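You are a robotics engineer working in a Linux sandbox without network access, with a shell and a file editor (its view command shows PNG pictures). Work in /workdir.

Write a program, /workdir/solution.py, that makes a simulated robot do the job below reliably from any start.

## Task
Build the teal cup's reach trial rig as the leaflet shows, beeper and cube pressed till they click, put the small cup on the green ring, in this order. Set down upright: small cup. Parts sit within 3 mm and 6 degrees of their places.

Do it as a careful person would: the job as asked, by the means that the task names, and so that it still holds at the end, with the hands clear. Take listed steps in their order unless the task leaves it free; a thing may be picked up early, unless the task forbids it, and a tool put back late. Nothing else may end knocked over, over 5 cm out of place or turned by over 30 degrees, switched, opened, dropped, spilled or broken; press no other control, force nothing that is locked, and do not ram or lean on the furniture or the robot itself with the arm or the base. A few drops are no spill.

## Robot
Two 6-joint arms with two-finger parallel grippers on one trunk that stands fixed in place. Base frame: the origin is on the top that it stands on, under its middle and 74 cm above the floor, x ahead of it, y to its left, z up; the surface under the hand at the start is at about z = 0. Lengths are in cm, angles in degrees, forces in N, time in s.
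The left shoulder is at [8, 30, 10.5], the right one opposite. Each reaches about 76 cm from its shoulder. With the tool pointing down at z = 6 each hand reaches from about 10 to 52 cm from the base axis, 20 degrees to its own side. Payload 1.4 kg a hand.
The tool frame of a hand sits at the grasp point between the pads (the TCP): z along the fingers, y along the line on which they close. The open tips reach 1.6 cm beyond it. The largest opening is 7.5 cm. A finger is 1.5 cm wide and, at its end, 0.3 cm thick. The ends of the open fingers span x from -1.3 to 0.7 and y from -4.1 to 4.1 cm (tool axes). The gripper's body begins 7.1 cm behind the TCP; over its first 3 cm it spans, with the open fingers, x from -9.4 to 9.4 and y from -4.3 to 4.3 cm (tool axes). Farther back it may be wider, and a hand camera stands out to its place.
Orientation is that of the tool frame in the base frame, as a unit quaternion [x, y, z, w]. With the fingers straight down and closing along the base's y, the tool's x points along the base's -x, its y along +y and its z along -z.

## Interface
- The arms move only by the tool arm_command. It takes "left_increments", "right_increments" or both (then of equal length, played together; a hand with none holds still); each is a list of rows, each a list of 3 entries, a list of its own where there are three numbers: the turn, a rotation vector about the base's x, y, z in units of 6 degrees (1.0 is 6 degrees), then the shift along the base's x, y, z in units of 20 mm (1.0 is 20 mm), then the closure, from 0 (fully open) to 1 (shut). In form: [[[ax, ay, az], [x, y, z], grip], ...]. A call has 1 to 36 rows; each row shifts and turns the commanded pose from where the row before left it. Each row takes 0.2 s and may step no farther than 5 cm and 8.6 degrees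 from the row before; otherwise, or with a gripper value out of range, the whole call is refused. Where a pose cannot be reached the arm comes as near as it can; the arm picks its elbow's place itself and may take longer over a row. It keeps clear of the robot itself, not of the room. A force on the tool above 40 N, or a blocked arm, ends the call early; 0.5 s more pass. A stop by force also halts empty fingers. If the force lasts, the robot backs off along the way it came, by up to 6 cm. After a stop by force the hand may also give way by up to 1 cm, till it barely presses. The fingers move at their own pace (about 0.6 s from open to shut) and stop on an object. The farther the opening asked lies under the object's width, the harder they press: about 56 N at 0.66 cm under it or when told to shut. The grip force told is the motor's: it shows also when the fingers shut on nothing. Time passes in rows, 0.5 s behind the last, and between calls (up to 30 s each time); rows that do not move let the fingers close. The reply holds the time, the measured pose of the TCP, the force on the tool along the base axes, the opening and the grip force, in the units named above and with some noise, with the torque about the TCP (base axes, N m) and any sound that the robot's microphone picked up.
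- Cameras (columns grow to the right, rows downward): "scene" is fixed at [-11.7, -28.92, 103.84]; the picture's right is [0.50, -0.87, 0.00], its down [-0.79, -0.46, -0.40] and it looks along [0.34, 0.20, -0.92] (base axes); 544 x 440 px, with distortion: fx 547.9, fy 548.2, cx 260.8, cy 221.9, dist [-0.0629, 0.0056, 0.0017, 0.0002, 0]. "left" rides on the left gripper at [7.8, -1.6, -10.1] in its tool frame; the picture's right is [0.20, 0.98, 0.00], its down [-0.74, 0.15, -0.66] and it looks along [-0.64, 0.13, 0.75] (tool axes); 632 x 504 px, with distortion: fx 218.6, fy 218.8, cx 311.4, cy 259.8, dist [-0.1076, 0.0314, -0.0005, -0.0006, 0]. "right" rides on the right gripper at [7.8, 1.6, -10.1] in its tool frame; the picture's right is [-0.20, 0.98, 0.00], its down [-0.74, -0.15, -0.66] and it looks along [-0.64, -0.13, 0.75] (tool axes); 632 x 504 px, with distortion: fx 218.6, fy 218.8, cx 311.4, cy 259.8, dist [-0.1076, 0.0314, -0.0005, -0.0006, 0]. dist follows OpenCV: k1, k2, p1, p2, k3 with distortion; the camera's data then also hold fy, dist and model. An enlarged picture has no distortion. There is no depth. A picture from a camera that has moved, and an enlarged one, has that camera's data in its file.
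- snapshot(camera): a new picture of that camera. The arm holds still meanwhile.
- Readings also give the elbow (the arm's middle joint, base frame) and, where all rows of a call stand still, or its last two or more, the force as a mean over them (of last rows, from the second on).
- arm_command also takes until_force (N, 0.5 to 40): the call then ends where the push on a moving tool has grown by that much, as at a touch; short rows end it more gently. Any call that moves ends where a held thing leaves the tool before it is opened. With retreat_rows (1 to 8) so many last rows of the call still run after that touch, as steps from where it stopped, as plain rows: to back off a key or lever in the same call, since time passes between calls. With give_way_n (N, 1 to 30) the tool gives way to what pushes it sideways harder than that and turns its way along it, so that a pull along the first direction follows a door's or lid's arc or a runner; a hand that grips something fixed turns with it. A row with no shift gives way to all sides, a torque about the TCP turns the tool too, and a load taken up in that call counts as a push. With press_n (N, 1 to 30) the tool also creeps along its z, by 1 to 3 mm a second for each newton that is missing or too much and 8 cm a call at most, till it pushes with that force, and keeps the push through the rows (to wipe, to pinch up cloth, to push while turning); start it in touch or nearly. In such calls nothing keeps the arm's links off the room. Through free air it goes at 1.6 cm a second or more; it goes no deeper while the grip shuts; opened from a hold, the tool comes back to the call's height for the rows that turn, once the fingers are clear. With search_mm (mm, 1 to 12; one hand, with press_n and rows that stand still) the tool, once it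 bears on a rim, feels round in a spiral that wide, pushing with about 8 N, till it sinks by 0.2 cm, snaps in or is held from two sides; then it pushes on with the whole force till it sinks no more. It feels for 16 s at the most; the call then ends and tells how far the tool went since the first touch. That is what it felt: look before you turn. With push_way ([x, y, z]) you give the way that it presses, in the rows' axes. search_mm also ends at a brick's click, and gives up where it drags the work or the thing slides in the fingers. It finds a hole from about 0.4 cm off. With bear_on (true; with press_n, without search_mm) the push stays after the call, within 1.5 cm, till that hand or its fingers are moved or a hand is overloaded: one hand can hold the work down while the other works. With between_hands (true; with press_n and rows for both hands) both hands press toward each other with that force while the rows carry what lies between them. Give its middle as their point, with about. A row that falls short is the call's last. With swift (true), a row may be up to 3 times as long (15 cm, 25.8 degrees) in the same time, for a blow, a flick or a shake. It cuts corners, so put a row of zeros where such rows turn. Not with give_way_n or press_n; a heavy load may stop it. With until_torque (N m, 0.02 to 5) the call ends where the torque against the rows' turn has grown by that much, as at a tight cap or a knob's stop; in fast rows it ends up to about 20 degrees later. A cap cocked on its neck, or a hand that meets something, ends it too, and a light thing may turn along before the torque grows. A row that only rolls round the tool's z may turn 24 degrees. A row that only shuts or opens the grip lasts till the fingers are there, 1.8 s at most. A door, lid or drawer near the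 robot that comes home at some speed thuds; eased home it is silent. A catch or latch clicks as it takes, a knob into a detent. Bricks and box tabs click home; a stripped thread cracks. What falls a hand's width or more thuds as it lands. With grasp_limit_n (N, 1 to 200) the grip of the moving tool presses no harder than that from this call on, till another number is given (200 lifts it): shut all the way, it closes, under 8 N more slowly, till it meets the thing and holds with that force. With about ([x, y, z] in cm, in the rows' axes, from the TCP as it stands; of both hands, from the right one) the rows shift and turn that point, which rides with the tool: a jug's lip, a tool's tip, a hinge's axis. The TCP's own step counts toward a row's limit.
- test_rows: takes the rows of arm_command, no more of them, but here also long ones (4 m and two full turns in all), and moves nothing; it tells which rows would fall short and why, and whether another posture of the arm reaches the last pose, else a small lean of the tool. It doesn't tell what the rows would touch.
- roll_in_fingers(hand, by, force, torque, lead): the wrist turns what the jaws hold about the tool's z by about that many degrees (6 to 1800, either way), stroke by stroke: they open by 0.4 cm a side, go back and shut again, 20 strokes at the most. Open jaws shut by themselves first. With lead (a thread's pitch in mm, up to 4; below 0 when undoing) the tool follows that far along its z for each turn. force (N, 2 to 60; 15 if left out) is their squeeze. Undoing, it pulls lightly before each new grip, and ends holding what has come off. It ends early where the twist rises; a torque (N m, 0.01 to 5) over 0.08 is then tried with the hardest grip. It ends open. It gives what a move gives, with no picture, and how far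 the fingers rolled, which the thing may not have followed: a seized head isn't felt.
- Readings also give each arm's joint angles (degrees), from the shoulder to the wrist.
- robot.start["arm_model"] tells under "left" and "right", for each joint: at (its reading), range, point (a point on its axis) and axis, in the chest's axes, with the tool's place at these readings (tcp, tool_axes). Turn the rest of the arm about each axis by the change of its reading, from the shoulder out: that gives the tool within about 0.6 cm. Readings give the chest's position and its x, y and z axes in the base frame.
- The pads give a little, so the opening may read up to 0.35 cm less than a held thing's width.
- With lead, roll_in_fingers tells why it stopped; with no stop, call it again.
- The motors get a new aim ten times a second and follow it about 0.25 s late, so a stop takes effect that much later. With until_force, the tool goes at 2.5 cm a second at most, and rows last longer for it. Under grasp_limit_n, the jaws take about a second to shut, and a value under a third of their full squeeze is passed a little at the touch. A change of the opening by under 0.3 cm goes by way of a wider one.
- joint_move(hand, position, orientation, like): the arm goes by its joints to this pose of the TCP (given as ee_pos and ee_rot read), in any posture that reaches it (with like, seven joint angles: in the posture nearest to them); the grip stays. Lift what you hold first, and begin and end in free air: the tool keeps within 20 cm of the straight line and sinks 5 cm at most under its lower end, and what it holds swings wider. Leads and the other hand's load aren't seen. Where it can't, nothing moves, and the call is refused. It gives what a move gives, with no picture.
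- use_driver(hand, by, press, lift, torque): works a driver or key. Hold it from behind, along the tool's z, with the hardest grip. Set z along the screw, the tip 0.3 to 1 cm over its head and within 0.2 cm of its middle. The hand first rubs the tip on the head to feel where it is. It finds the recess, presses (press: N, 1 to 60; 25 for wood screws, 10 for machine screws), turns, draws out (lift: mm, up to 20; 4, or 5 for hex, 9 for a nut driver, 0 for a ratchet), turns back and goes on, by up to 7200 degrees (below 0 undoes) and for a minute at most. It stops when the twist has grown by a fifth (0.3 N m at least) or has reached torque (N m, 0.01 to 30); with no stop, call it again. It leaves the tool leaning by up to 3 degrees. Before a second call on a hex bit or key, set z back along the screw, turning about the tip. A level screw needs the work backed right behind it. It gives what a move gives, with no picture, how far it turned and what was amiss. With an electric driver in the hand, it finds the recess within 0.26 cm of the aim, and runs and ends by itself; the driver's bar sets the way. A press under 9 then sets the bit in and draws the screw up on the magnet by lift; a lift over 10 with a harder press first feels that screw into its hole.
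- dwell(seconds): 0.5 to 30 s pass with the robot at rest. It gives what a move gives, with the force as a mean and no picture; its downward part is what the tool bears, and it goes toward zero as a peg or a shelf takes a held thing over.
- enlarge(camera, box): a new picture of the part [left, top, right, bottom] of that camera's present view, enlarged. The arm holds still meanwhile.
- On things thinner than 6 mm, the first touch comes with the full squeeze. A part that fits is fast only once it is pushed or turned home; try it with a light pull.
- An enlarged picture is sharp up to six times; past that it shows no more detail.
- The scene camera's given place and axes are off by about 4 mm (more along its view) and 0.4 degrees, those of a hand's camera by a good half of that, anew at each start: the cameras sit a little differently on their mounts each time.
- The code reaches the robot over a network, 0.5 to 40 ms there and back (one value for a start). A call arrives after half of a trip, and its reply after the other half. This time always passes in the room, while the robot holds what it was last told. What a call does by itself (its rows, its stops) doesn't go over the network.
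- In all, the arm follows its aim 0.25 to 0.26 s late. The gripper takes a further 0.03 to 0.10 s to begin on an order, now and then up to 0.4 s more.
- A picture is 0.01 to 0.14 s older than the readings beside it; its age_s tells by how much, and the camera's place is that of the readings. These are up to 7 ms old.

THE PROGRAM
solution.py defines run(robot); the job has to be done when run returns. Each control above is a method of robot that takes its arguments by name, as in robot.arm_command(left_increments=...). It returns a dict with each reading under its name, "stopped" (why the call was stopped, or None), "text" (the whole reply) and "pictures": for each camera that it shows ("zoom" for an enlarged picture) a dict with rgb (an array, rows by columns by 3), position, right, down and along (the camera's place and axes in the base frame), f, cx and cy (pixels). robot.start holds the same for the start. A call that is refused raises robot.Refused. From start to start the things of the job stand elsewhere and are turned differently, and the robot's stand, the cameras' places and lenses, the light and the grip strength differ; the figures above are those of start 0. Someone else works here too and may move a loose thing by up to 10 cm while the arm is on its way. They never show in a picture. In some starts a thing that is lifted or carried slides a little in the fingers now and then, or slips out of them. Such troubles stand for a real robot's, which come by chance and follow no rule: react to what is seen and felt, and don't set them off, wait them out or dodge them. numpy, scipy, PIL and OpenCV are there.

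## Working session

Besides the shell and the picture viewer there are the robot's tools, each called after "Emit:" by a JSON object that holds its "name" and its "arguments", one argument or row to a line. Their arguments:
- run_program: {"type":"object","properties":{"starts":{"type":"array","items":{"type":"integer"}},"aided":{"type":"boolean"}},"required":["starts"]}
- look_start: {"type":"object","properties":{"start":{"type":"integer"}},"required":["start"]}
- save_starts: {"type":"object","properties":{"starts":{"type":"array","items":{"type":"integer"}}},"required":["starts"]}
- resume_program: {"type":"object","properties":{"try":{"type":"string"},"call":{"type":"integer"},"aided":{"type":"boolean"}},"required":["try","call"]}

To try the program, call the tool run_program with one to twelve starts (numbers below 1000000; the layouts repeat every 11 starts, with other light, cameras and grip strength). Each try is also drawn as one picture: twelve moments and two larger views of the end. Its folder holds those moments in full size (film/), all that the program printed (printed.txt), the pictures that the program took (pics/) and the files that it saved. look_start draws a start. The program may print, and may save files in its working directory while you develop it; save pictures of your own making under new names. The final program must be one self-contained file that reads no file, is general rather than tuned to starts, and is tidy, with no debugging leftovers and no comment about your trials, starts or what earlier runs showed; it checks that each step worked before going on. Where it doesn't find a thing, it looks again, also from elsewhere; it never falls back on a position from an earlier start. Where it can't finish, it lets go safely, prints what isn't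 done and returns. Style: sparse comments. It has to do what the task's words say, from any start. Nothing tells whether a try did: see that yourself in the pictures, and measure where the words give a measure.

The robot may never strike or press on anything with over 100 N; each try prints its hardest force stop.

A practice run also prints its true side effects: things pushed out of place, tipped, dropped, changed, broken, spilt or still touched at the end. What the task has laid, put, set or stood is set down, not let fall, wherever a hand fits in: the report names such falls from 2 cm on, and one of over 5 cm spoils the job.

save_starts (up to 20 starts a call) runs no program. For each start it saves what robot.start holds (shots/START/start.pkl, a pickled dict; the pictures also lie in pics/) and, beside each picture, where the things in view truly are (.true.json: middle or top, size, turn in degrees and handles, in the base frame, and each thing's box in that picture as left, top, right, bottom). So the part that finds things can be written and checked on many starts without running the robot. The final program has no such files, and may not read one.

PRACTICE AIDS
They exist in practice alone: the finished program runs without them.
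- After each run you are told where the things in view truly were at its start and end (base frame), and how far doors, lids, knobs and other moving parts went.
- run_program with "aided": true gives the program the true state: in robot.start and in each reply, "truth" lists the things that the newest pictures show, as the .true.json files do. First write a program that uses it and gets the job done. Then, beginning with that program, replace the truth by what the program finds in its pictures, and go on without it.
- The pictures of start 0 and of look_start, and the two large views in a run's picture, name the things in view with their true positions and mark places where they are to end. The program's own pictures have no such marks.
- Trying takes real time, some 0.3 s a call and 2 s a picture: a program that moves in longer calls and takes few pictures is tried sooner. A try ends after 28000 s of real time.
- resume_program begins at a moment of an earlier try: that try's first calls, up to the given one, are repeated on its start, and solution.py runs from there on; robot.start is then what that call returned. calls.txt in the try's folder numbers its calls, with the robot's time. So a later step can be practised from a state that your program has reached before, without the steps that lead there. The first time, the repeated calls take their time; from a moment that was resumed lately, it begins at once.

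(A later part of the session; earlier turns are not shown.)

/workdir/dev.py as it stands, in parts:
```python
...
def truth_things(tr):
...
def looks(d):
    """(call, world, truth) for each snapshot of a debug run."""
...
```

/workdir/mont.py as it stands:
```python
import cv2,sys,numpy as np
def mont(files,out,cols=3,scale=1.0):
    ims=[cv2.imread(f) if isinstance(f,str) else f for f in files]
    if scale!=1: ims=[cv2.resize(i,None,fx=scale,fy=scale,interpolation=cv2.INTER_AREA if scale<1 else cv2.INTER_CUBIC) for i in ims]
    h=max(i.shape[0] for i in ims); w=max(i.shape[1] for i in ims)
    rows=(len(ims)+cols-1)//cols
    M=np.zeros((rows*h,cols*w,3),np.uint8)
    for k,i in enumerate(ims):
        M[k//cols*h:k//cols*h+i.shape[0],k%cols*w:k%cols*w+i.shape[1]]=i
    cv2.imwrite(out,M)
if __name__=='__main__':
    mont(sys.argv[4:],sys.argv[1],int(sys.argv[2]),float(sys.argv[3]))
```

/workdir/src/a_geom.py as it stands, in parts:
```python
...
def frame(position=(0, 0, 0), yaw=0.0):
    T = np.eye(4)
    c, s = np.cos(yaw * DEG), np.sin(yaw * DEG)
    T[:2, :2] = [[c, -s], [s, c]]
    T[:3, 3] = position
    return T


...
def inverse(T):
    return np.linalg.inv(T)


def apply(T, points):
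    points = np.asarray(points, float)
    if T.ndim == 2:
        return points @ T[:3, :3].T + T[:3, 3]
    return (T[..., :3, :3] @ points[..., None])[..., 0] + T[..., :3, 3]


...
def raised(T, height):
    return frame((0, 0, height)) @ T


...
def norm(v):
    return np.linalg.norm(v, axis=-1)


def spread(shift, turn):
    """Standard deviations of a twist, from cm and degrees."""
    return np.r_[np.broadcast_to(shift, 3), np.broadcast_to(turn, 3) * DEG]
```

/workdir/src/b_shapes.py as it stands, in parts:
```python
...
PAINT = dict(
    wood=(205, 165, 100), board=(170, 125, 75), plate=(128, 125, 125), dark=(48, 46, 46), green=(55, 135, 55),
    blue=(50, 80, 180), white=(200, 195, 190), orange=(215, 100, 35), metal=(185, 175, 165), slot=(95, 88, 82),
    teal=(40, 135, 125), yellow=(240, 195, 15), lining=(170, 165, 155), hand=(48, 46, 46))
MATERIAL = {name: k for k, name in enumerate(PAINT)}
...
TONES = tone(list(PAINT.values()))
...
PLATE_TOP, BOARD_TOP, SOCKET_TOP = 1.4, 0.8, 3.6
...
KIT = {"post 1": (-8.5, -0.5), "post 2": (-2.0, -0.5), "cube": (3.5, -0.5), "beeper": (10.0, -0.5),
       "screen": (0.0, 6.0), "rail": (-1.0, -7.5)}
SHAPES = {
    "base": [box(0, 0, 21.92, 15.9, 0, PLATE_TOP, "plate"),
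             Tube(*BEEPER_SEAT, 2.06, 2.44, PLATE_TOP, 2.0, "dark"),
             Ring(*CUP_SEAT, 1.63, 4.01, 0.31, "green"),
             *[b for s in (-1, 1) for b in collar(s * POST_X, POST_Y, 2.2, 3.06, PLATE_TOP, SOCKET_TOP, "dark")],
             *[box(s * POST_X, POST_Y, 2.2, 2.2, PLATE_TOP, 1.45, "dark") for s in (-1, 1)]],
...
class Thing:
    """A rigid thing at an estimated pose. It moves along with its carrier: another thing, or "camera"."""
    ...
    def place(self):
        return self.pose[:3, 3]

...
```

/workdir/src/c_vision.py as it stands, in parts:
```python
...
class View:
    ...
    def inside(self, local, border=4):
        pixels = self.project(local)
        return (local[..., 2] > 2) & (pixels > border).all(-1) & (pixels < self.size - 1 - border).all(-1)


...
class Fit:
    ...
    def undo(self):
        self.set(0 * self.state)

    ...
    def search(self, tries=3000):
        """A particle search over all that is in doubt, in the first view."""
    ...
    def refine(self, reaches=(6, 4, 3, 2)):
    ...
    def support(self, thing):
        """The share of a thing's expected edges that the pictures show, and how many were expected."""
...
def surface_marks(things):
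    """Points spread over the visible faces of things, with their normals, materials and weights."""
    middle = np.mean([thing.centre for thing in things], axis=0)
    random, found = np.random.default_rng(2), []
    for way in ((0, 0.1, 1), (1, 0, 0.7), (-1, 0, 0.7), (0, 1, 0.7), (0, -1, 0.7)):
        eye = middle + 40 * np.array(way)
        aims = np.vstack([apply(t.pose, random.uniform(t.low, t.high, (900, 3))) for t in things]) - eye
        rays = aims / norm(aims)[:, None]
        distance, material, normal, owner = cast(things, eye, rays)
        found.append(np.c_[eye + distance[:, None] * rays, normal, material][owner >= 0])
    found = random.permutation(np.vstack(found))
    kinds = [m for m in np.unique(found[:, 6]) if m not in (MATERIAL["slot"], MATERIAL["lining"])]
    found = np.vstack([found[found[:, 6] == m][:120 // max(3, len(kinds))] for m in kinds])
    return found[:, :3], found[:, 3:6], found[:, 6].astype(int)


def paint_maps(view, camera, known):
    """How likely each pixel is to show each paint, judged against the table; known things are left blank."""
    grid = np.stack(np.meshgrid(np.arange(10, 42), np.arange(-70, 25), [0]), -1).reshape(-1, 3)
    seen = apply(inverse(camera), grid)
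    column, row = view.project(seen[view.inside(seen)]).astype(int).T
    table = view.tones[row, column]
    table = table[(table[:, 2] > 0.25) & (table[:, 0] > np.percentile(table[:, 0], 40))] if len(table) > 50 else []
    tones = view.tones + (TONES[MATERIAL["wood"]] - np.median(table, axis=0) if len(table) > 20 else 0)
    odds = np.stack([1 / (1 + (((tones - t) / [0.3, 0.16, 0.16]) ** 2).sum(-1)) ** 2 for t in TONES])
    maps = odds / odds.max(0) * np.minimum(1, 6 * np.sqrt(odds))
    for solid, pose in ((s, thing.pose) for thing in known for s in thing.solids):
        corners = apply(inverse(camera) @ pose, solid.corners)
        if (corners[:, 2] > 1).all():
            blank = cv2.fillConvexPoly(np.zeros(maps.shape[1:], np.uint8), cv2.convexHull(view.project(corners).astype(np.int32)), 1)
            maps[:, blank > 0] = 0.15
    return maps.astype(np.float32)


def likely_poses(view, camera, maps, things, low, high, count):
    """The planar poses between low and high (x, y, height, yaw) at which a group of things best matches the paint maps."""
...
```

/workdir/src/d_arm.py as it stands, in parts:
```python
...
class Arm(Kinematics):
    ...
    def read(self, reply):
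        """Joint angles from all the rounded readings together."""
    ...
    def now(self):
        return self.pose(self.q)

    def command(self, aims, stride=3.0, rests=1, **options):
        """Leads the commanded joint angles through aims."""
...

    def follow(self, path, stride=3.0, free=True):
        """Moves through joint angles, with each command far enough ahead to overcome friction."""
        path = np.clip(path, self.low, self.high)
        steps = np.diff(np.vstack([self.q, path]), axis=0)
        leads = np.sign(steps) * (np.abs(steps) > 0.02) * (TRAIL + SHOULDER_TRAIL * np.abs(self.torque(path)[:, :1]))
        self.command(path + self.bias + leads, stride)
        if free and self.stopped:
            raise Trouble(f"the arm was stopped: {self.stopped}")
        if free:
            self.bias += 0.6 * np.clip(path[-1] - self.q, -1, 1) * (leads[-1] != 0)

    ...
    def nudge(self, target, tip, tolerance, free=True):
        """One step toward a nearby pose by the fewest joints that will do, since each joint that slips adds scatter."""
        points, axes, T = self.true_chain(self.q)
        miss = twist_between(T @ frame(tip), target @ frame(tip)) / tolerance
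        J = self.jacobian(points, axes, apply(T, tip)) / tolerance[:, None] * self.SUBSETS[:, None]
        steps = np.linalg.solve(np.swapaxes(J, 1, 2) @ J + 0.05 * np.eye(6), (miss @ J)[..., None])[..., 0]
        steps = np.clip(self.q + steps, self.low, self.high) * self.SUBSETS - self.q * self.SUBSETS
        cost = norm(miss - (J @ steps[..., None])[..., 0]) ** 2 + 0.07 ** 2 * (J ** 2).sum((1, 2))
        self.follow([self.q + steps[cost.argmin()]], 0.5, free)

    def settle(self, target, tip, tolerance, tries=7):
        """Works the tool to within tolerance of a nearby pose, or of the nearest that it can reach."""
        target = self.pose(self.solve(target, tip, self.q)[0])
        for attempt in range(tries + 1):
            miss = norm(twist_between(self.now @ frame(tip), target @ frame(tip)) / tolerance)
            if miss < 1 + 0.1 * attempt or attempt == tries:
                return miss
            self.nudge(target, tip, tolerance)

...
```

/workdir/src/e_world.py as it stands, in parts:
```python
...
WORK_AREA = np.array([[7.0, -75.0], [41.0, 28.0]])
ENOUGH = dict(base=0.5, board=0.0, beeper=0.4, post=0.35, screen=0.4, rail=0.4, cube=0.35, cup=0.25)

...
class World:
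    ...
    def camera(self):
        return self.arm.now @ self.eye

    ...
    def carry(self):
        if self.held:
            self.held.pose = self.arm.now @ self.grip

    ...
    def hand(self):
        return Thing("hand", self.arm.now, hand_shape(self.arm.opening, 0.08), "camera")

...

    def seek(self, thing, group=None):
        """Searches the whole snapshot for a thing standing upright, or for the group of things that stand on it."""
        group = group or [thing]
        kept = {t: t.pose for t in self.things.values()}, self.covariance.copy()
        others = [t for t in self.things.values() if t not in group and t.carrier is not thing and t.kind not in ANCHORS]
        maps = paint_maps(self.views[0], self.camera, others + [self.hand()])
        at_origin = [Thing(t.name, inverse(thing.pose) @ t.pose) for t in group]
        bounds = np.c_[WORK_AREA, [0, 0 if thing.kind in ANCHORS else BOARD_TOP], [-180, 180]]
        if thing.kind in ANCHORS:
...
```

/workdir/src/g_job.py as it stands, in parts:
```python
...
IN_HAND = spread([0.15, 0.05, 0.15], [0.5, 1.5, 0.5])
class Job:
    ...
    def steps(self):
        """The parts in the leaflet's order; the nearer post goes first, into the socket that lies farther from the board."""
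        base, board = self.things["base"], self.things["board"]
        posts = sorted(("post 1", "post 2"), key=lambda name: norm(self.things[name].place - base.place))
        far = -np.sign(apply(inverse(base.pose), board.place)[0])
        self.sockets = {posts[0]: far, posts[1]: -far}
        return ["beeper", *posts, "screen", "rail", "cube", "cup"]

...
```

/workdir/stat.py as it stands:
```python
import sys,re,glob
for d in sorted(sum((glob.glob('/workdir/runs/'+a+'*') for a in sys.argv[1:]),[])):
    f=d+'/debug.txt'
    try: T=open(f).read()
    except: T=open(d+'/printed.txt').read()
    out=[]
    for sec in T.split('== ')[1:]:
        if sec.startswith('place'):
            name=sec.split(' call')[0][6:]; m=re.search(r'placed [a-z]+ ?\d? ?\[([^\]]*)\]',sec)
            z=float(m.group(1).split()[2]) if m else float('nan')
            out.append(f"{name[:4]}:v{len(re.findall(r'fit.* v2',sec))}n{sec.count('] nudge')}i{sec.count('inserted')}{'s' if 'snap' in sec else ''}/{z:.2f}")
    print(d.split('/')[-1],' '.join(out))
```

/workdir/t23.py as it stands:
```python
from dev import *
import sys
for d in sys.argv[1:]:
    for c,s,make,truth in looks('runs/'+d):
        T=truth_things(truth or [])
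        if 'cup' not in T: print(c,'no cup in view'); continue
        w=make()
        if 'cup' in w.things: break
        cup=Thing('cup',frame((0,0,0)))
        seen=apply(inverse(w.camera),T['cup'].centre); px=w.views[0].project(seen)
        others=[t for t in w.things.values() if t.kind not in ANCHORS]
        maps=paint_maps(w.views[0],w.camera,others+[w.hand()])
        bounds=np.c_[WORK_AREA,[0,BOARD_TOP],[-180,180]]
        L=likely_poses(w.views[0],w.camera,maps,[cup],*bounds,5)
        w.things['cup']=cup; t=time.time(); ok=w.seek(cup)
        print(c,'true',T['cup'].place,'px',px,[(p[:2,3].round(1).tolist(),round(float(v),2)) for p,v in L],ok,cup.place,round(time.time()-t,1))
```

```bash
cd /workdir; python3 - <<'E'
import re
p='src/c_vision.py'; s=open(p).read()
s=s.replace('''    kinds = [m for m in np.unique(found[:, 6]) if m not in (MATERIAL["slot"], MATERIAL["lining"])]
''','''    plain = [m for m in np.unique(found[:, 6]) if m not in (MATERIAL["slot"], MATERIAL["lining"])]
    kinds = [m for m in plain if (found[:, 6] == m).mean() > 0.03]
''')
open(p,'w').write(s)
E
cat > t26.py <<'E'
from dev import *
for k in SHAPES:
    t=Thing(k,frame())
    if k=='board': G=[Thing(n, frame((*at, BOARD_TOP))) for n, at in KIT.items() if 'post' not in n]
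    else: G=[t]
    p,n,m=surface_marks(G); print(k,{list(PAINT)[i]:int((m==i).sum()) for i in np.unique(m)})
E
OMP_NUM_THREADS=1 python3 t26.py; OMP_NUM_THREADS=1 python3 t23.py 014_start10 014_start25 | grep -v 'px \[ *-'
```

```text
base {'plate': 40, 'dark': 40, 'green': 40}
board {'dark': 30, 'blue': 30, 'white': 30, 'orange': 30}
beeper {'blue': 40, 'white': 40}
post {'metal': 40}
screen {'orange': 40}
rail {'dark': 40}
cube {'dark': 40, 'white': 40}
cup {'teal': 40, 'yellow': 40}
3 true [ 20.2 -44.    0. ] px [192.33 165.86] [([18.7, -42.9], 0.38)] True [ 18.9  -43.25   0.  ] 2.8
7 true [ 20.2 -44.    0. ] px [398.59 126.3 ] [([20.3, -43.8], 0.38)] True [ 20.34 -43.91   0.  ] 2.5
11 true [ 20.2 -44.    0. ] px [177.84  94.41] [([20.2, -43.7], 0.36)] True [ 20.23 -43.95   0.  ] 2.5
15 true [ 20.2 -44.    0. ] px [384.32  84.59] [([20.4, -44.2], 0.32)] True [ 20.35 -44.02   0.  ] 2.5
19 true [ 20.2 -44.    0. ] px [178.23  93.95] [([20.2, -43.6], 0.37)] True [ 20.3 -43.9   0. ] 2.6
23 true [ 20.2 -44.    0. ] px [335.5   56.56] [] False [0. 0. 0.] 2.3
25 true [ 20.2 -44.    0. ] px [ 37526.55 -50761.42] [([32.5, 27.4], 0.31), ([35.2, 26.1], 0.3)] False [0. 0. 0.] 2.9
3 true [ 25.6 -67.4   0. ] px [ 81.21 239.39] [([28.4, -68.1], 0.51), ([29.3, -70.3], 0.31), ([26.2, -66.8], 0.31)] True [ 26.33 -67.02   0.  ] 3.1
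7 true [ 25.6 -67.4   0. ] px [209.49 209.83] [([26.2, -67.3], 0.37)] True [ 26.45 -67.44   0.  ] 2.6
15 true [ 25.6 -67.4   0. ] px [259.27 237.04] [([26.4, -66.9], 0.36)] True [ 26.54 -67.11   0.  ] 2.4
19 true [ 25.6 -67.4   0. ] px [192.2  286.49] [([26.7, -65.7], 0.39), ([29.5, -64.0], 0.31), ([24.7, -65.3], 0.3)] True [ 26.68 -66.4    0.  ] 3.0
21 true [ 25.6 -67.4   0. ] px [251.61 416.22] [] False [0. 0. 0.] 2.3
23 true [ 25.6 -67.4   0. ] px [258.67 243.79] [([26.4, -67.1], 0.36)] True [ 26.56 -67.21   0.  ] 2.5
```

```bash
cd /workdir; head -30 t21.py; echo ----; head -30 t19.py; echo ---; head -20 t17.py
```

```text
from dev import *
d='runs/015_start0'; H=pickle.load(open(d+'/hand.pkl','rb')); F=sorted(glob.glob(d+'/pics/*zoom.png')); ims=[]
for k,((T,w,q),f) in enumerate(zip(H,F)):
    v=View(loadpic(f)); s=22
    U,Z=np.meshgrid(np.linspace(-13,13,26*s+1),np.linspace(-24,4,28*s+1))
    P=np.stack([U,0*U+(-3 if k==0 else 3),Z],-1) if k!=1 else np.stack([0*U-3,U,Z],-1)
    im=cv2.remap(v.rgb,v.project(apply(inverse(v.told)@T,P)).astype('f4'),None,cv2.INTER_CUBIC); im=(255*(im.clip(0,255)/255)**.55).astype('u1')[:,:,::-1].copy()
    im[::2*s,::5]=(255,128,0); im[::5,s::2*s]=(255,128,0); cv2.circle(im,(13*s,24*s),4,(0,0,255),-1)
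    for b in hand_balls(w): cv2.circle(im,(int((b[0 if k!=1 else 1]+13)*s),int((b[2]+24)*s)),int(b[3]*s),(0,255,0),1)
    ims.append(im)
cv2.imwrite('tmp/m.png',np.hstack(ims))
----
from dev import *
ims=[cv2.resize(cv2.imread('runs/002_start5/pics/007_zoom.png')[130:330,230:440],(420,400),interpolation=cv2.INTER_CUBIC),cv2.resize(cv2.imread('runs/002_start5/pics/008_zoom.png')[60:200,290:437],(420,400),interpolation=cv2.INTER_CUBIC)]
faces=[]
for d in ['runs/013_start4','runs/013_start7','runs/013_start8','runs/013_start6']:
    L=list(looks(d)); row={}
    for c,s,make,tr in L:
        if s['things'].get('cube',(0,0))[1]!='board' and s['held']!='cube': continue
        w=make(); w.carry(); cube=w.things['cube']
        for v in w.views+w.zooms:
            for k in range(4):
                F=cube.pose@frame(yaw=90*k); Y,Z=np.meshgrid(np.linspace(-2,2,100),np.linspace(3.8,-.2,100)); P=apply(inverse(w.camera)@F,np.stack([0*Y+1.8,Y,Z],-1))
                px=v.project(P); 
                if not v.inside(P).all(): continue
                e=apply(inverse(F),w.camera[:3,3])
                if e[0]<3: continue
                area=cv2.contourArea(px[[0,0,-1,-1],[0,-1,-1,0]].astype('f4'))
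                if area>row.get(k,(0,))[0]: row[k]=(area,cv2.remap(v.rgb,px.astype('f4'),None,cv2.INTER_CUBIC).clip(0,255).astype('u1')[:,:,::-1])
    faces.append(np.hstack([row[k][1] if k in row else np.zeros((100,100,3),'u1') for k in range(4)]))
cv2.imwrite('tmp/m.png',np.hstack(ims+[np.vstack(faces)]))
---
from dev import *
R=[]
for d in ['runs/010_start0']+['runs/011_start%d'%k for k in (1,2,3,5,22,14)]:
    LOG,st=pickle.load(open(d+'/log.pkl','rb')); K=Kinematics(st)
    if d[-1]=='0': print([ {k:v for k,v in e[2].items() if k not in('text','truth') and not k.startswith(('left','chest'))} for e in LOG if e[0]=='arm_command' and 'snap' in e[2]['text']][:1])
    last=None
    for e in LOG:
        if e[0]=='arm_command': last=e
        if e[0]=='state':
            aim,q,bias,(a0,q0)=e[1:]
            points,axes,T=K.chain(q); masses=np.concatenate([(points[1:4]+points[2:5])/2,apply(T,[-4,0,-12])[None]]); levers=masses[None]-points[1:5,None]
            tq=((np.cross(UP,levers)*axes[1:5,None]).sum(-1)*LOADS).sum(-1)
            n=len(last[1].get('right_increments',[]))
            R.append(np.r_[aim-q,q-q0,tq,n,int(d.split('start')[1]),aim-a0])
R=np.array(R); print(R[:,12:16].min(0),R[:,12:16].max(0))
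for j in range(6):
    for lo,hi in ((0.08,0.3),(0.3,1.5),(1.5,6)):
        ok=(abs(R[:,6+j])>lo)&(abs(R[:,6+j])<hi)&(np.sign(R[:,6+j])==np.sign(R[:,18+j]))
        s=np.sign(R[ok,6+j]); t=R[ok,11+j] if 1<=j<=4 else 0*s
        A=np.c_[s,s*abs(t),t,np.eye(40)[R[ok,17].astype(int)]]; y=R[ok,j]; W=np.ones(len(y))
```

```bash
cd /workdir; python3 - <<'E'
p='src/c_vision.py'; s=open(p).read()
s=s.replace('''    odds = np.stack([1 / (1 + (((tones - t) / [0.3, 0.16, 0.16]) ** 2).sum(-1)) ** 2 for t in TONES])
''','''    leeway = [0.3, 0.16, 0.16] + np.abs(TONES) * [0, 0.15, 0.15]
    odds = np.stack([1 / (1 + (((tones - t) / w) ** 2).sum(-1)) ** 2 for t, w in zip(TONES, leeway)])
''')
open(p,'w').write(s)
p='src/b_shapes.py'; s=open(p).read()
s=s.replace('teal=(40, 135, 125), yellow=(240, 195, 15)','teal=(58, 122, 106), yellow=(215, 185, 7)')
open(p,'w').write(s)
E
cat > t27.py <<'E'
# proposals for every kind in the first snapshots of each run
from dev import *
import sys
for d in sorted(glob.glob('runs/01[34]_*')):
    out=[]
    for n,(c,s,make,truth) in enumerate(looks(d)):
        if n>1: break
        T=truth_things(truth or []); w=make()
        maps=paint_maps(w.views[0],w.camera,[w.hand()])
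        for name in ('base','cup','beeper','cube','screen','rail'):
            if name not in T or not w.views[0].inside(apply(inverse(w.camera),T[name].centre),15): continue
            bounds=np.c_[WORK_AREA,[0,0 if name=='base' else BOARD_TOP],[-180,180]]
            L=likely_poses(w.views[0],w.camera,maps,[Thing(name,frame())],*bounds,5)
            good=[(k,v) for k,(p,v) in enumerate(L) if norm(p[:2,3]-T[name].place[:2])<4.5]
            bad=[v for k,(p,v) in enumerate(L) if norm(p[:2,3]-T[name].place[:2])>=4.5]
            out.append(f'{name}:'+(f'#{good[0][0]} {good[0][1]:.2f}' if good else 'MISS')+(f'/{max(bad):.2f}' if bad else ''))
    print(d[5:],*out,flush=True)
E
OMP_NUM_THREADS=1 python3 t27.py
```

```text
013_start4 base:#0 0.77/0.47 cup:#0 0.75/0.33 base:#0 0.67/0.41 beeper:#0 0.69/0.42 cube:#0 0.77/0.73 screen:#0 0.79/0.74 rail:#0 0.97/0.82
013_start6 base:#0 0.84/0.57 cup:#0 0.73/0.32 base:#0 0.67/0.40 beeper:#0 0.77/0.48 cube:#1 0.70/0.80 screen:#0 0.94/0.94 rail:#0 0.97/0.74
013_start7 base:#0 0.76/0.46 cup:#0 0.86/0.59 beeper:#0 0.69/0.49 cube:#1 0.77/0.80 screen:#0 0.96/0.85 rail:#0 0.95/0.80 beeper:#0 0.66/0.42 cube:#0 0.81/0.51 screen:#0 0.60/0.58 rail:#0 0.39/0.38
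013_start8 base:#0 0.79/0.48 cup:#0 0.85/0.38 beeper:#0 0.77/0.52 cube:#0 0.80/0.77 screen:#0 0.96/0.82 beeper:#0 0.66/0.39 cube:#0 0.78/0.50 screen:#0 0.56/0.51 rail:#1 0.44/0.45
014_start10 base:#0 0.77/0.49 cup:#0 0.67 beeper:#0 0.52/0.51 base:#0 0.57/0.39 beeper:#0 0.73/0.45 cube:#1 0.69/0.73 screen:#1 0.79/0.80 rail:#0 0.97/0.91
014_start12 base:#0 0.68/0.46 cup:#0 0.78 beeper:#0 0.59/0.44 screen:#2 0.84/0.89 base:#0 0.67 beeper:#0 0.70/0.38 cube:#1 0.64/0.68 screen:#0 0.91/0.78 rail:#0 0.97/0.69
014_start16 base:#0 0.78/0.53 cup:#0 0.81/0.41 beeper:#0 0.56/0.40 beeper:#0 0.67/0.32 cube:#0 0.73/0.47 screen:MISS/0.73 rail:#3 0.50/0.53
014_start25 base:#0 0.82 cup:#0 0.86/0.33 beeper:#0 0.76/0.49 cube:#0 0.80/0.77 screen:#0 0.96/0.85 base:#0 0.68/0.44 beeper:#0 0.89/0.52 cube:#2 0.80/0.84 screen:#3 0.83/0.93 rail:#1 0.74/0.74
014_start31 base:#0 0.62/0.41 cup:#0 0.70/0.64 beeper:#0 0.81/0.52 cube:#0 0.82/0.78 screen:#0 0.96/0.85 beeper:#0 0.68/0.50 cube:#0 0.83/0.52 screen:#0 0.73/0.68 rail:MISS/0.52
014_start35 base:#0 0.81/0.48 cup:#0 0.75 beeper:#0 0.58/0.44 screen:#0 0.96/0.89 base:#0 0.66/0.43 beeper:#0 0.69/0.41 cube:#2 0.64/0.69 screen:#0 0.89/0.78 rail:#0 0.97/0.69
014_start41 base:#0 0.81/0.50 cup:#0 0.85/0.37 beeper:#0 0.60/0.49 cube:#0 0.79/0.73 screen:#0 0.96/0.85 beeper:#0 0.68/0.49 cube:#0 0.86/0.53 screen:#0 0.73/0.65 rail:#0 0.46/0.44
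014_start9 base:#0 0.70/0.43 cup:#0 0.68/0.61 beeper:#0 0.77/0.52 cube:#0 0.80/0.79 screen:#0 0.96/0.78 beeper:#0 0.70/0.41 cube:#0 0.82/0.52 screen:#0 0.73/0.68 rail:MISS/0.42
```

```bash
cd /workdir; cat > t28.py <<'E'
from dev import *
import sys
def doubt(w,sig):
    tool=w.arm.now; axes,lever=tool[:3,:3],apply(tool,w.grip[:3,3])-tool[:3,3]
    return np.block([[axes,np.cross(axes.T,lever).T],[np.zeros((3,3)),axes]])*sig
d,kind=sys.argv[1:3]; n=0
for c,s,make,truth in looks('runs/'+d):
    if not s['held'] or not s['held'].startswith(kind): continue
    n+=1
    if n>int(sys.argv[3]): break
    w=make(); first=w.grip; now=w.arm.now; out=[]; t=time.time()
    for slide in np.arange(-0.6,3.2,0.3):
        w.grip=inverse(now)@raised(now@first,-slide)
        fit=w.fit([w.held],{w.held:doubt(w,spread([0.12,0.02,0.12],[0.2,1.5,0.2]))}).refine((4,2))
        g=inverse(fit.camera@inverse(w.eye))@w.held.pose
        dz=(now@g)[2,3]-(now@first)[2,3]
        out.append(f'{-dz:.1f}:{fit.support(w.held)[0]*100:.0f}'); fit.undo()
    print(c,*out,f'{time.time()-t:.1f}s')
E
export OMP_NUM_THREADS=1; for a in "014_start31 screen 3" "013_start8 cup 3" "014_start41 cube 2" "014_start9 screen 2" "014_start9 post 2" "014_start9 rail 2" "014_start9 beeper 2" "014_start9 cube 2" "014_start9 cup 2"; do echo $a; python3 t28.py $a; done
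```

```text
014_start31 screen 3
95 -0.6:36 -0.3:47 0.1:68 0.3:76 0.7:87 0.8:83 1.1:61 1.5:47 1.8:36 2.1:30 2.4:27 2.7:24 3.0:23 1.4s
99 -0.6:63 -0.3:75 0.0:77 0.2:76 0.6:66 0.8:54 1.2:36 1.5:28 1.8:27 2.1:23 2.4:24 2.7:22 3.0:22 1.4s
113 -0.6:65 -0.3:75 -0.0:77 0.2:77 0.6:69 0.8:58 1.2:34 1.5:29 1.8:25 2.1:26 2.4:23 2.7:23 3.0:23 1.4s
013_start8 cup 3
189 -0.6:11 -0.3:6 0.0:8 0.5:41 0.5:62 0.8:30 1.2:19 1.5:4 1.8:11 2.0:6 2.5:13 2.6:14 3.0:8 2.0s
192 -0.6:13 -0.0:71 0.0:73 0.2:48 0.7:14 0.7:12 1.3:15 1.4:16 1.9:10 2.0:14 2.4:7 2.7:4 3.0:2 2.0s
199 -0.6:14 -0.0:70 0.0:70 0.1:51 0.7:15 0.8:13 1.3:17 1.4:16 1.9:9 2.0:13 2.4:7 2.7:3 3.0:2 2.0s
014_start41 cube 2
166 -0.6:18 -0.2:21 -0.0:20 0.3:9 0.6:10 0.9:6 1.2:10 1.6:10 1.8:12 2.1:6 2.4:7 2.8:37 3.0:31 1.7s
169 -0.6:14 -0.2:20 -0.0:19 0.3:11 0.6:11 0.9:11 1.2:18 1.6:24 1.8:25 2.1:20 2.4:18 2.8:59 3.0:51 1.6s
014_start9 screen 2
96 -0.6:50 -0.2:71 0.1:89 0.2:87 0.6:66 0.9:55 1.2:39 1.5:30 1.8:25 2.1:23 2.4:20 2.7:20 3.0:19 1.4s
100 -0.5:62 -0.3:79 0.0:88 0.2:74 0.6:59 0.9:43 1.2:35 1.5:28 1.8:26 2.1:26 2.4:24 2.7:23 3.0:19 1.4s
014_start9 post 2
39 -0.6:42 -0.3:45 -0.0:57 0.3:44 0.6:44 0.9:41 1.2:41 1.5:42 1.8:40 2.1:40 2.4:47 2.7:43 3.0:43 1.5s
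42 -0.6:50 -0.3:55 0.0:66 0.3:51 0.6:50 0.9:49 1.2:47 1.5:51 1.8:48 2.1:49 2.4:54 2.7:52 3.0:53 1.5s
014_start9 rail 2
129 -0.5:79 -0.2:89 -0.0:92 0.2:84 0.6:64 0.9:59 1.2:57 1.5:54 1.8:54 2.1:53 2.4:47 2.7:48 3.0:47 1.7s
133 -0.6:51 -0.2:89 -0.0:95 0.2:90 0.6:56 0.9:50 1.2:46 1.5:46 1.8:44 2.1:42 2.4:38 2.7:40 3.0:38 1.6s
014_start9 beeper 2
15 -0.6:10 -0.1:69 -0.0:70 0.2:64 0.4:53 0.9:8 1.2:7 1.5:10 1.8:9 2.1:7 2.4:10 2.7:9 3.0:7 1.3s
19 -0.6:9 -0.1:69 -0.0:69 0.2:62 0.4:50 0.9:11 1.2:12 1.5:11 1.8:10 2.1:8 2.4:10 2.7:7 3.0:3 1.1s
014_start9 cube 2
155 -0.6:26 -0.1:68 -0.0:69 0.3:32 0.5:31 0.9:25 1.2:24 1.6:27 1.7:25 2.1:17 2.4:14 2.7:17 3.0:26 1.5s
160 -0.6:26 -0.1:59 0.0:72 0.1:71 0.6:38 0.9:34 1.2:30 1.6:32 1.8:37 2.1:28 2.4:25 2.7:24 3.0:33 1.6s
014_start9 cup 2
183 -0.6:12 -0.1:47 -0.0:64 0.2:36 0.7:12 0.8:11 1.2:8 1.4:9 1.9:13 2.0:17 2.3:5 2.7:4 2.9:4 2.1s
189 -0.6:14 -0.1:49 0.0:65 0.2:35 0.7:11 0.8:11 1.2:10 1.4:9 2.0:16 2.0:18 2.3:4 2.7:4 2.9:4 2.0s
```

```bash
cd /workdir; cp -r src tmp/src_before_slip; python3 stat.py 013 014; python3 - <<'E'
p='src/d_arm.py'; s=open(p).read()
s=s.replace('''    def follow(self, path, stride=3.0, free=True):
''','''    def follow(self, path, stride=3.0, free=True, rests=1, learning=0.6):
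''')
s=s.replace('''self.command(path + self.bias + leads, stride)''','''self.command(path + self.bias + leads, stride, rests)''')
s=s.replace('''self.bias += 0.6 * np.clip''','''self.bias += learning * np.clip''')
s=s.replace('''self.follow([self.q + steps[cost.argmin()]], 0.5, free)''','''self.follow([self.q + steps[cost.argmin()]], 0.5, free, rests=3, learning=0.35)''')
s=s.replace('''            if miss < 1 + 0.1 * attempt or attempt == tries:
                return miss
''','''            if miss < 1 + 0.1 * attempt or attempt == tries or self.clicked:
                return
''')
open(p,'w').write(s)

p='src/e_world.py'; s=open(p).read()
s=s.replace('''ENOUGH = dict(''','''IN_HAND = spread([0.15, 0.03, 0.15], [0.3, 1.5, 0.3])
ENOUGH = dict(''')
s=s.replace('''    def seek(self, thing, group=None):''','''    def in_hand(self, scale=1.0):
        """The ways in which the held thing may have shifted between the pads."""
        axes = self.arm.now[:3, :3]
        return np.block([[axes, np.cross(axes.T, axes @ self.grip[:3, 3]).T], [np.zeros((3, 3)), axes]]) * IN_HAND * scale

    def follow_slide(self):
        """Finds in the latest snapshot how far the held thing has slid down between the pads."""
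        first, down, results = self.grip, self.arm.now[2, :3] * [-1, 0, -1], []
        for slide in 0.3 * np.arange(-1, 11):
            self.grip = frame(slide * down) @ first
            fit = self.fit([self.held], {self.held: self.in_hand(0.8)}).refine((4, 2))
            share, count = fit.support(self.held)
            results.append((share * (count > 8) - 0.04 * (slide != 0), slide))
        share, slide = max(results)
        self.grip = frame(slide * down * (share > 0.7 * ENOUGH[self.held.kind])) @ first
        self.carry()

    def seek(self, thing, group=None):''')
open(p,'w').write(s)
E
```

```text
013_start4 beep:v2n3i1s/0.01 post:v3n2i1/-0.01 post:v3n4i1/-0.01 scre:v3n4i1/0.00 rail:v3n4i1/0.02 cube:v2n3i1s/-0.00 cup:v5n4i2/0.00
013_start6 beep:v2n4i1s/0.01 post:v3n4i1/-0.01 post:v3n6i1/-0.01 scre:v3n5i1/0.00 rail:v3n3i1/0.01 cube:v2n3i1s/0.01 cup:v3n4i1/0.00
013_start7 beep:v2n2i1s/0.01 post:v3n4i1/-0.01 post:v3n8i1/-0.01 scre:v3n4i1/0.00 rail:v3n4i1/0.01 cube:v2n3i1s/-0.00 cup:v4n13i2/0.00
013_start8 beep:v2n5i1s/0.01 post:v3n4i1/-0.01 post:v3n5i1/-0.01 scre:v3n7i1/0.01 rail:v3n3i1/0.01 cube:v2n3i1s/0.01 cup:v3n2i1/0.00
014_start10 
014_start12 beep:v2n3i1s/0.01 post:v3n8i1/-0.01 post:v3n7i1/-0.01 scre:v3n8i1/-0.00 rail:v3n4i1/0.02 cube:v2n9i1s/0.01 cup:v3n3i1/0.00
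014_start16 beep:v2n6i1s/0.01 post:v3n3i1/-0.01 post:v3n5i1/-0.01 scre:v3n4i1/0.01 rail:v3n2i1/0.01 cube:v2n5i1s/0.00 cup:v17n28i8/0.00
014_start25 
014_start31 beep:v2n5i1s/0.01 post:v3n3i1/-0.01 post:v3n2i1/-0.00 scre:v9n40i8/nan scre:v5n21i3/0.00 rail:v3n3i1/0.02 cube:v2n4i1s/0.00 cup:v13n69i6/0.00
014_start35 beep:v2n3i1s/0.01 post:v3n3i1/-0.00 post:v3n6i1/-0.01 scre:v3n7i1/0.00 rail:v4n11i2/0.01 cube:v2n2i1s/-0.00 cup:v8n19i4/0.00
014_start41 beep:v2n4i1s/0.01 post:v4n10i2/-0.01 post:v3n3i1/-0.01 scre:v3n2i1/0.00 rail:v3n3i1/0.01 cube:v0n0i0/nan cube:v0n0i0s/nan cube:v2n9i0/nan cube:v13n46i8/nan
014_start9 beep:v2n2i1s/0.00 post:v3n2i1/-0.01 post:v3n5i1/-0.00 scre:v3n7i1/0.00 rail:v3n2i1/0.02 cube:v2n5i1s/0.01 cup:v7n21i2/0.00
```

```bash
cd /workdir; python3 - <<'E'
import re,glob
for d in sorted(glob.glob('runs/01[34]_*')):
    L=open(d+'/debug.txt').read().split('\n'); out=[]; name=None
    for i,l in enumerate(L):
        if l.startswith('== place'): name=l.split()[2]
        if 'inserted' in l and name not in('beeper','cube','cup'):
            G=[x for x in L[i+1:i+8] if x.startswith('     grip') and 'rel' in x]
            if 'True' in l and len(G)>1:
                m=re.search(r'rel \[(.*?)\] tilt \[(.*?)\]',G[1]); v=[float(x) for x in (m.group(1)+' '+m.group(2)).split()]
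                out.append(f'{name[:2]} {v[0]:.2f},{v[1]:.2f},{v[2]:.2f} t{(v[3]**2+v[4]**2)**.5:.1f}')
            else: out.append(name[:2]+' X')
    print(d[5:],' | '.join(out[:8]))
E
```

```text
013_start4 po 0.02,0.13,-0.08 t0.3 | po -0.07,-0.02,-0.10 t0.2 | sc -0.00,0.08,0.04 t0.1 | ra -0.05,0.02,0.06 t0.3
013_start6 po -0.00,0.08,-0.09 t0.5 | po 0.01,-0.02,0.01 t0.4 | sc -0.01,0.05,0.03 t0.3 | ra -0.07,0.01,0.05 t0.1
013_start7 po -0.00,0.07,-0.13 t0.3 | po 0.02,0.00,-0.12 t0.2 | sc 0.03,-0.07,0.04 t0.4 | ra 0.08,-0.07,0.11 t0.1
013_start8 po -0.02,0.05,-0.10 t0.2 | po 0.01,0.05,-0.13 t0.5 | sc 0.06,-0.07,-0.12 t0.5 | ra 0.09,0.06,0.02 t0.3
014_start10 
014_start12 po 0.03,0.05,-0.10 t0.3 | po -0.00,0.01,-0.09 t0.7 | sc -0.01,-0.02,-0.05 t0.4 | ra -0.06,0.02,0.06 t0.1
014_start16 po 0.03,0.15,-0.13 t1.1 | po -0.04,-0.03,-0.06 t0.1 | sc 0.09,-0.10,-0.05 t0.6 | ra 0.03,-0.03,0.06 t0.3
014_start25 
014_start31 po -0.01,0.08,-0.07 t0.1 | po -0.02,0.05,-0.09 t0.4 | sc X | sc X | sc X | sc X | sc X | sc X
014_start35 po -0.03,-0.03,-0.09 t0.2 | po -0.03,-0.04,-0.10 t0.7 | sc 0.02,-0.01,-0.02 t0.2 | ra X | ra 0.01,-0.01,0.06 t0.2
014_start41 po X | po -0.01,0.08,-0.02 t0.3 | po -0.06,-0.03,-0.07 t0.7 | sc -0.01,-0.05,-0.06 t0.2 | ra 0.08,0.02,0.06 t0.1
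014_start9 po -0.02,0.09,-0.09 t0.3 | po 0.01,0.11,-0.08 t0.2 | sc -0.04,-0.04,0.03 t0.4 | ra 0.03,0.03,0.12 t0.7
```

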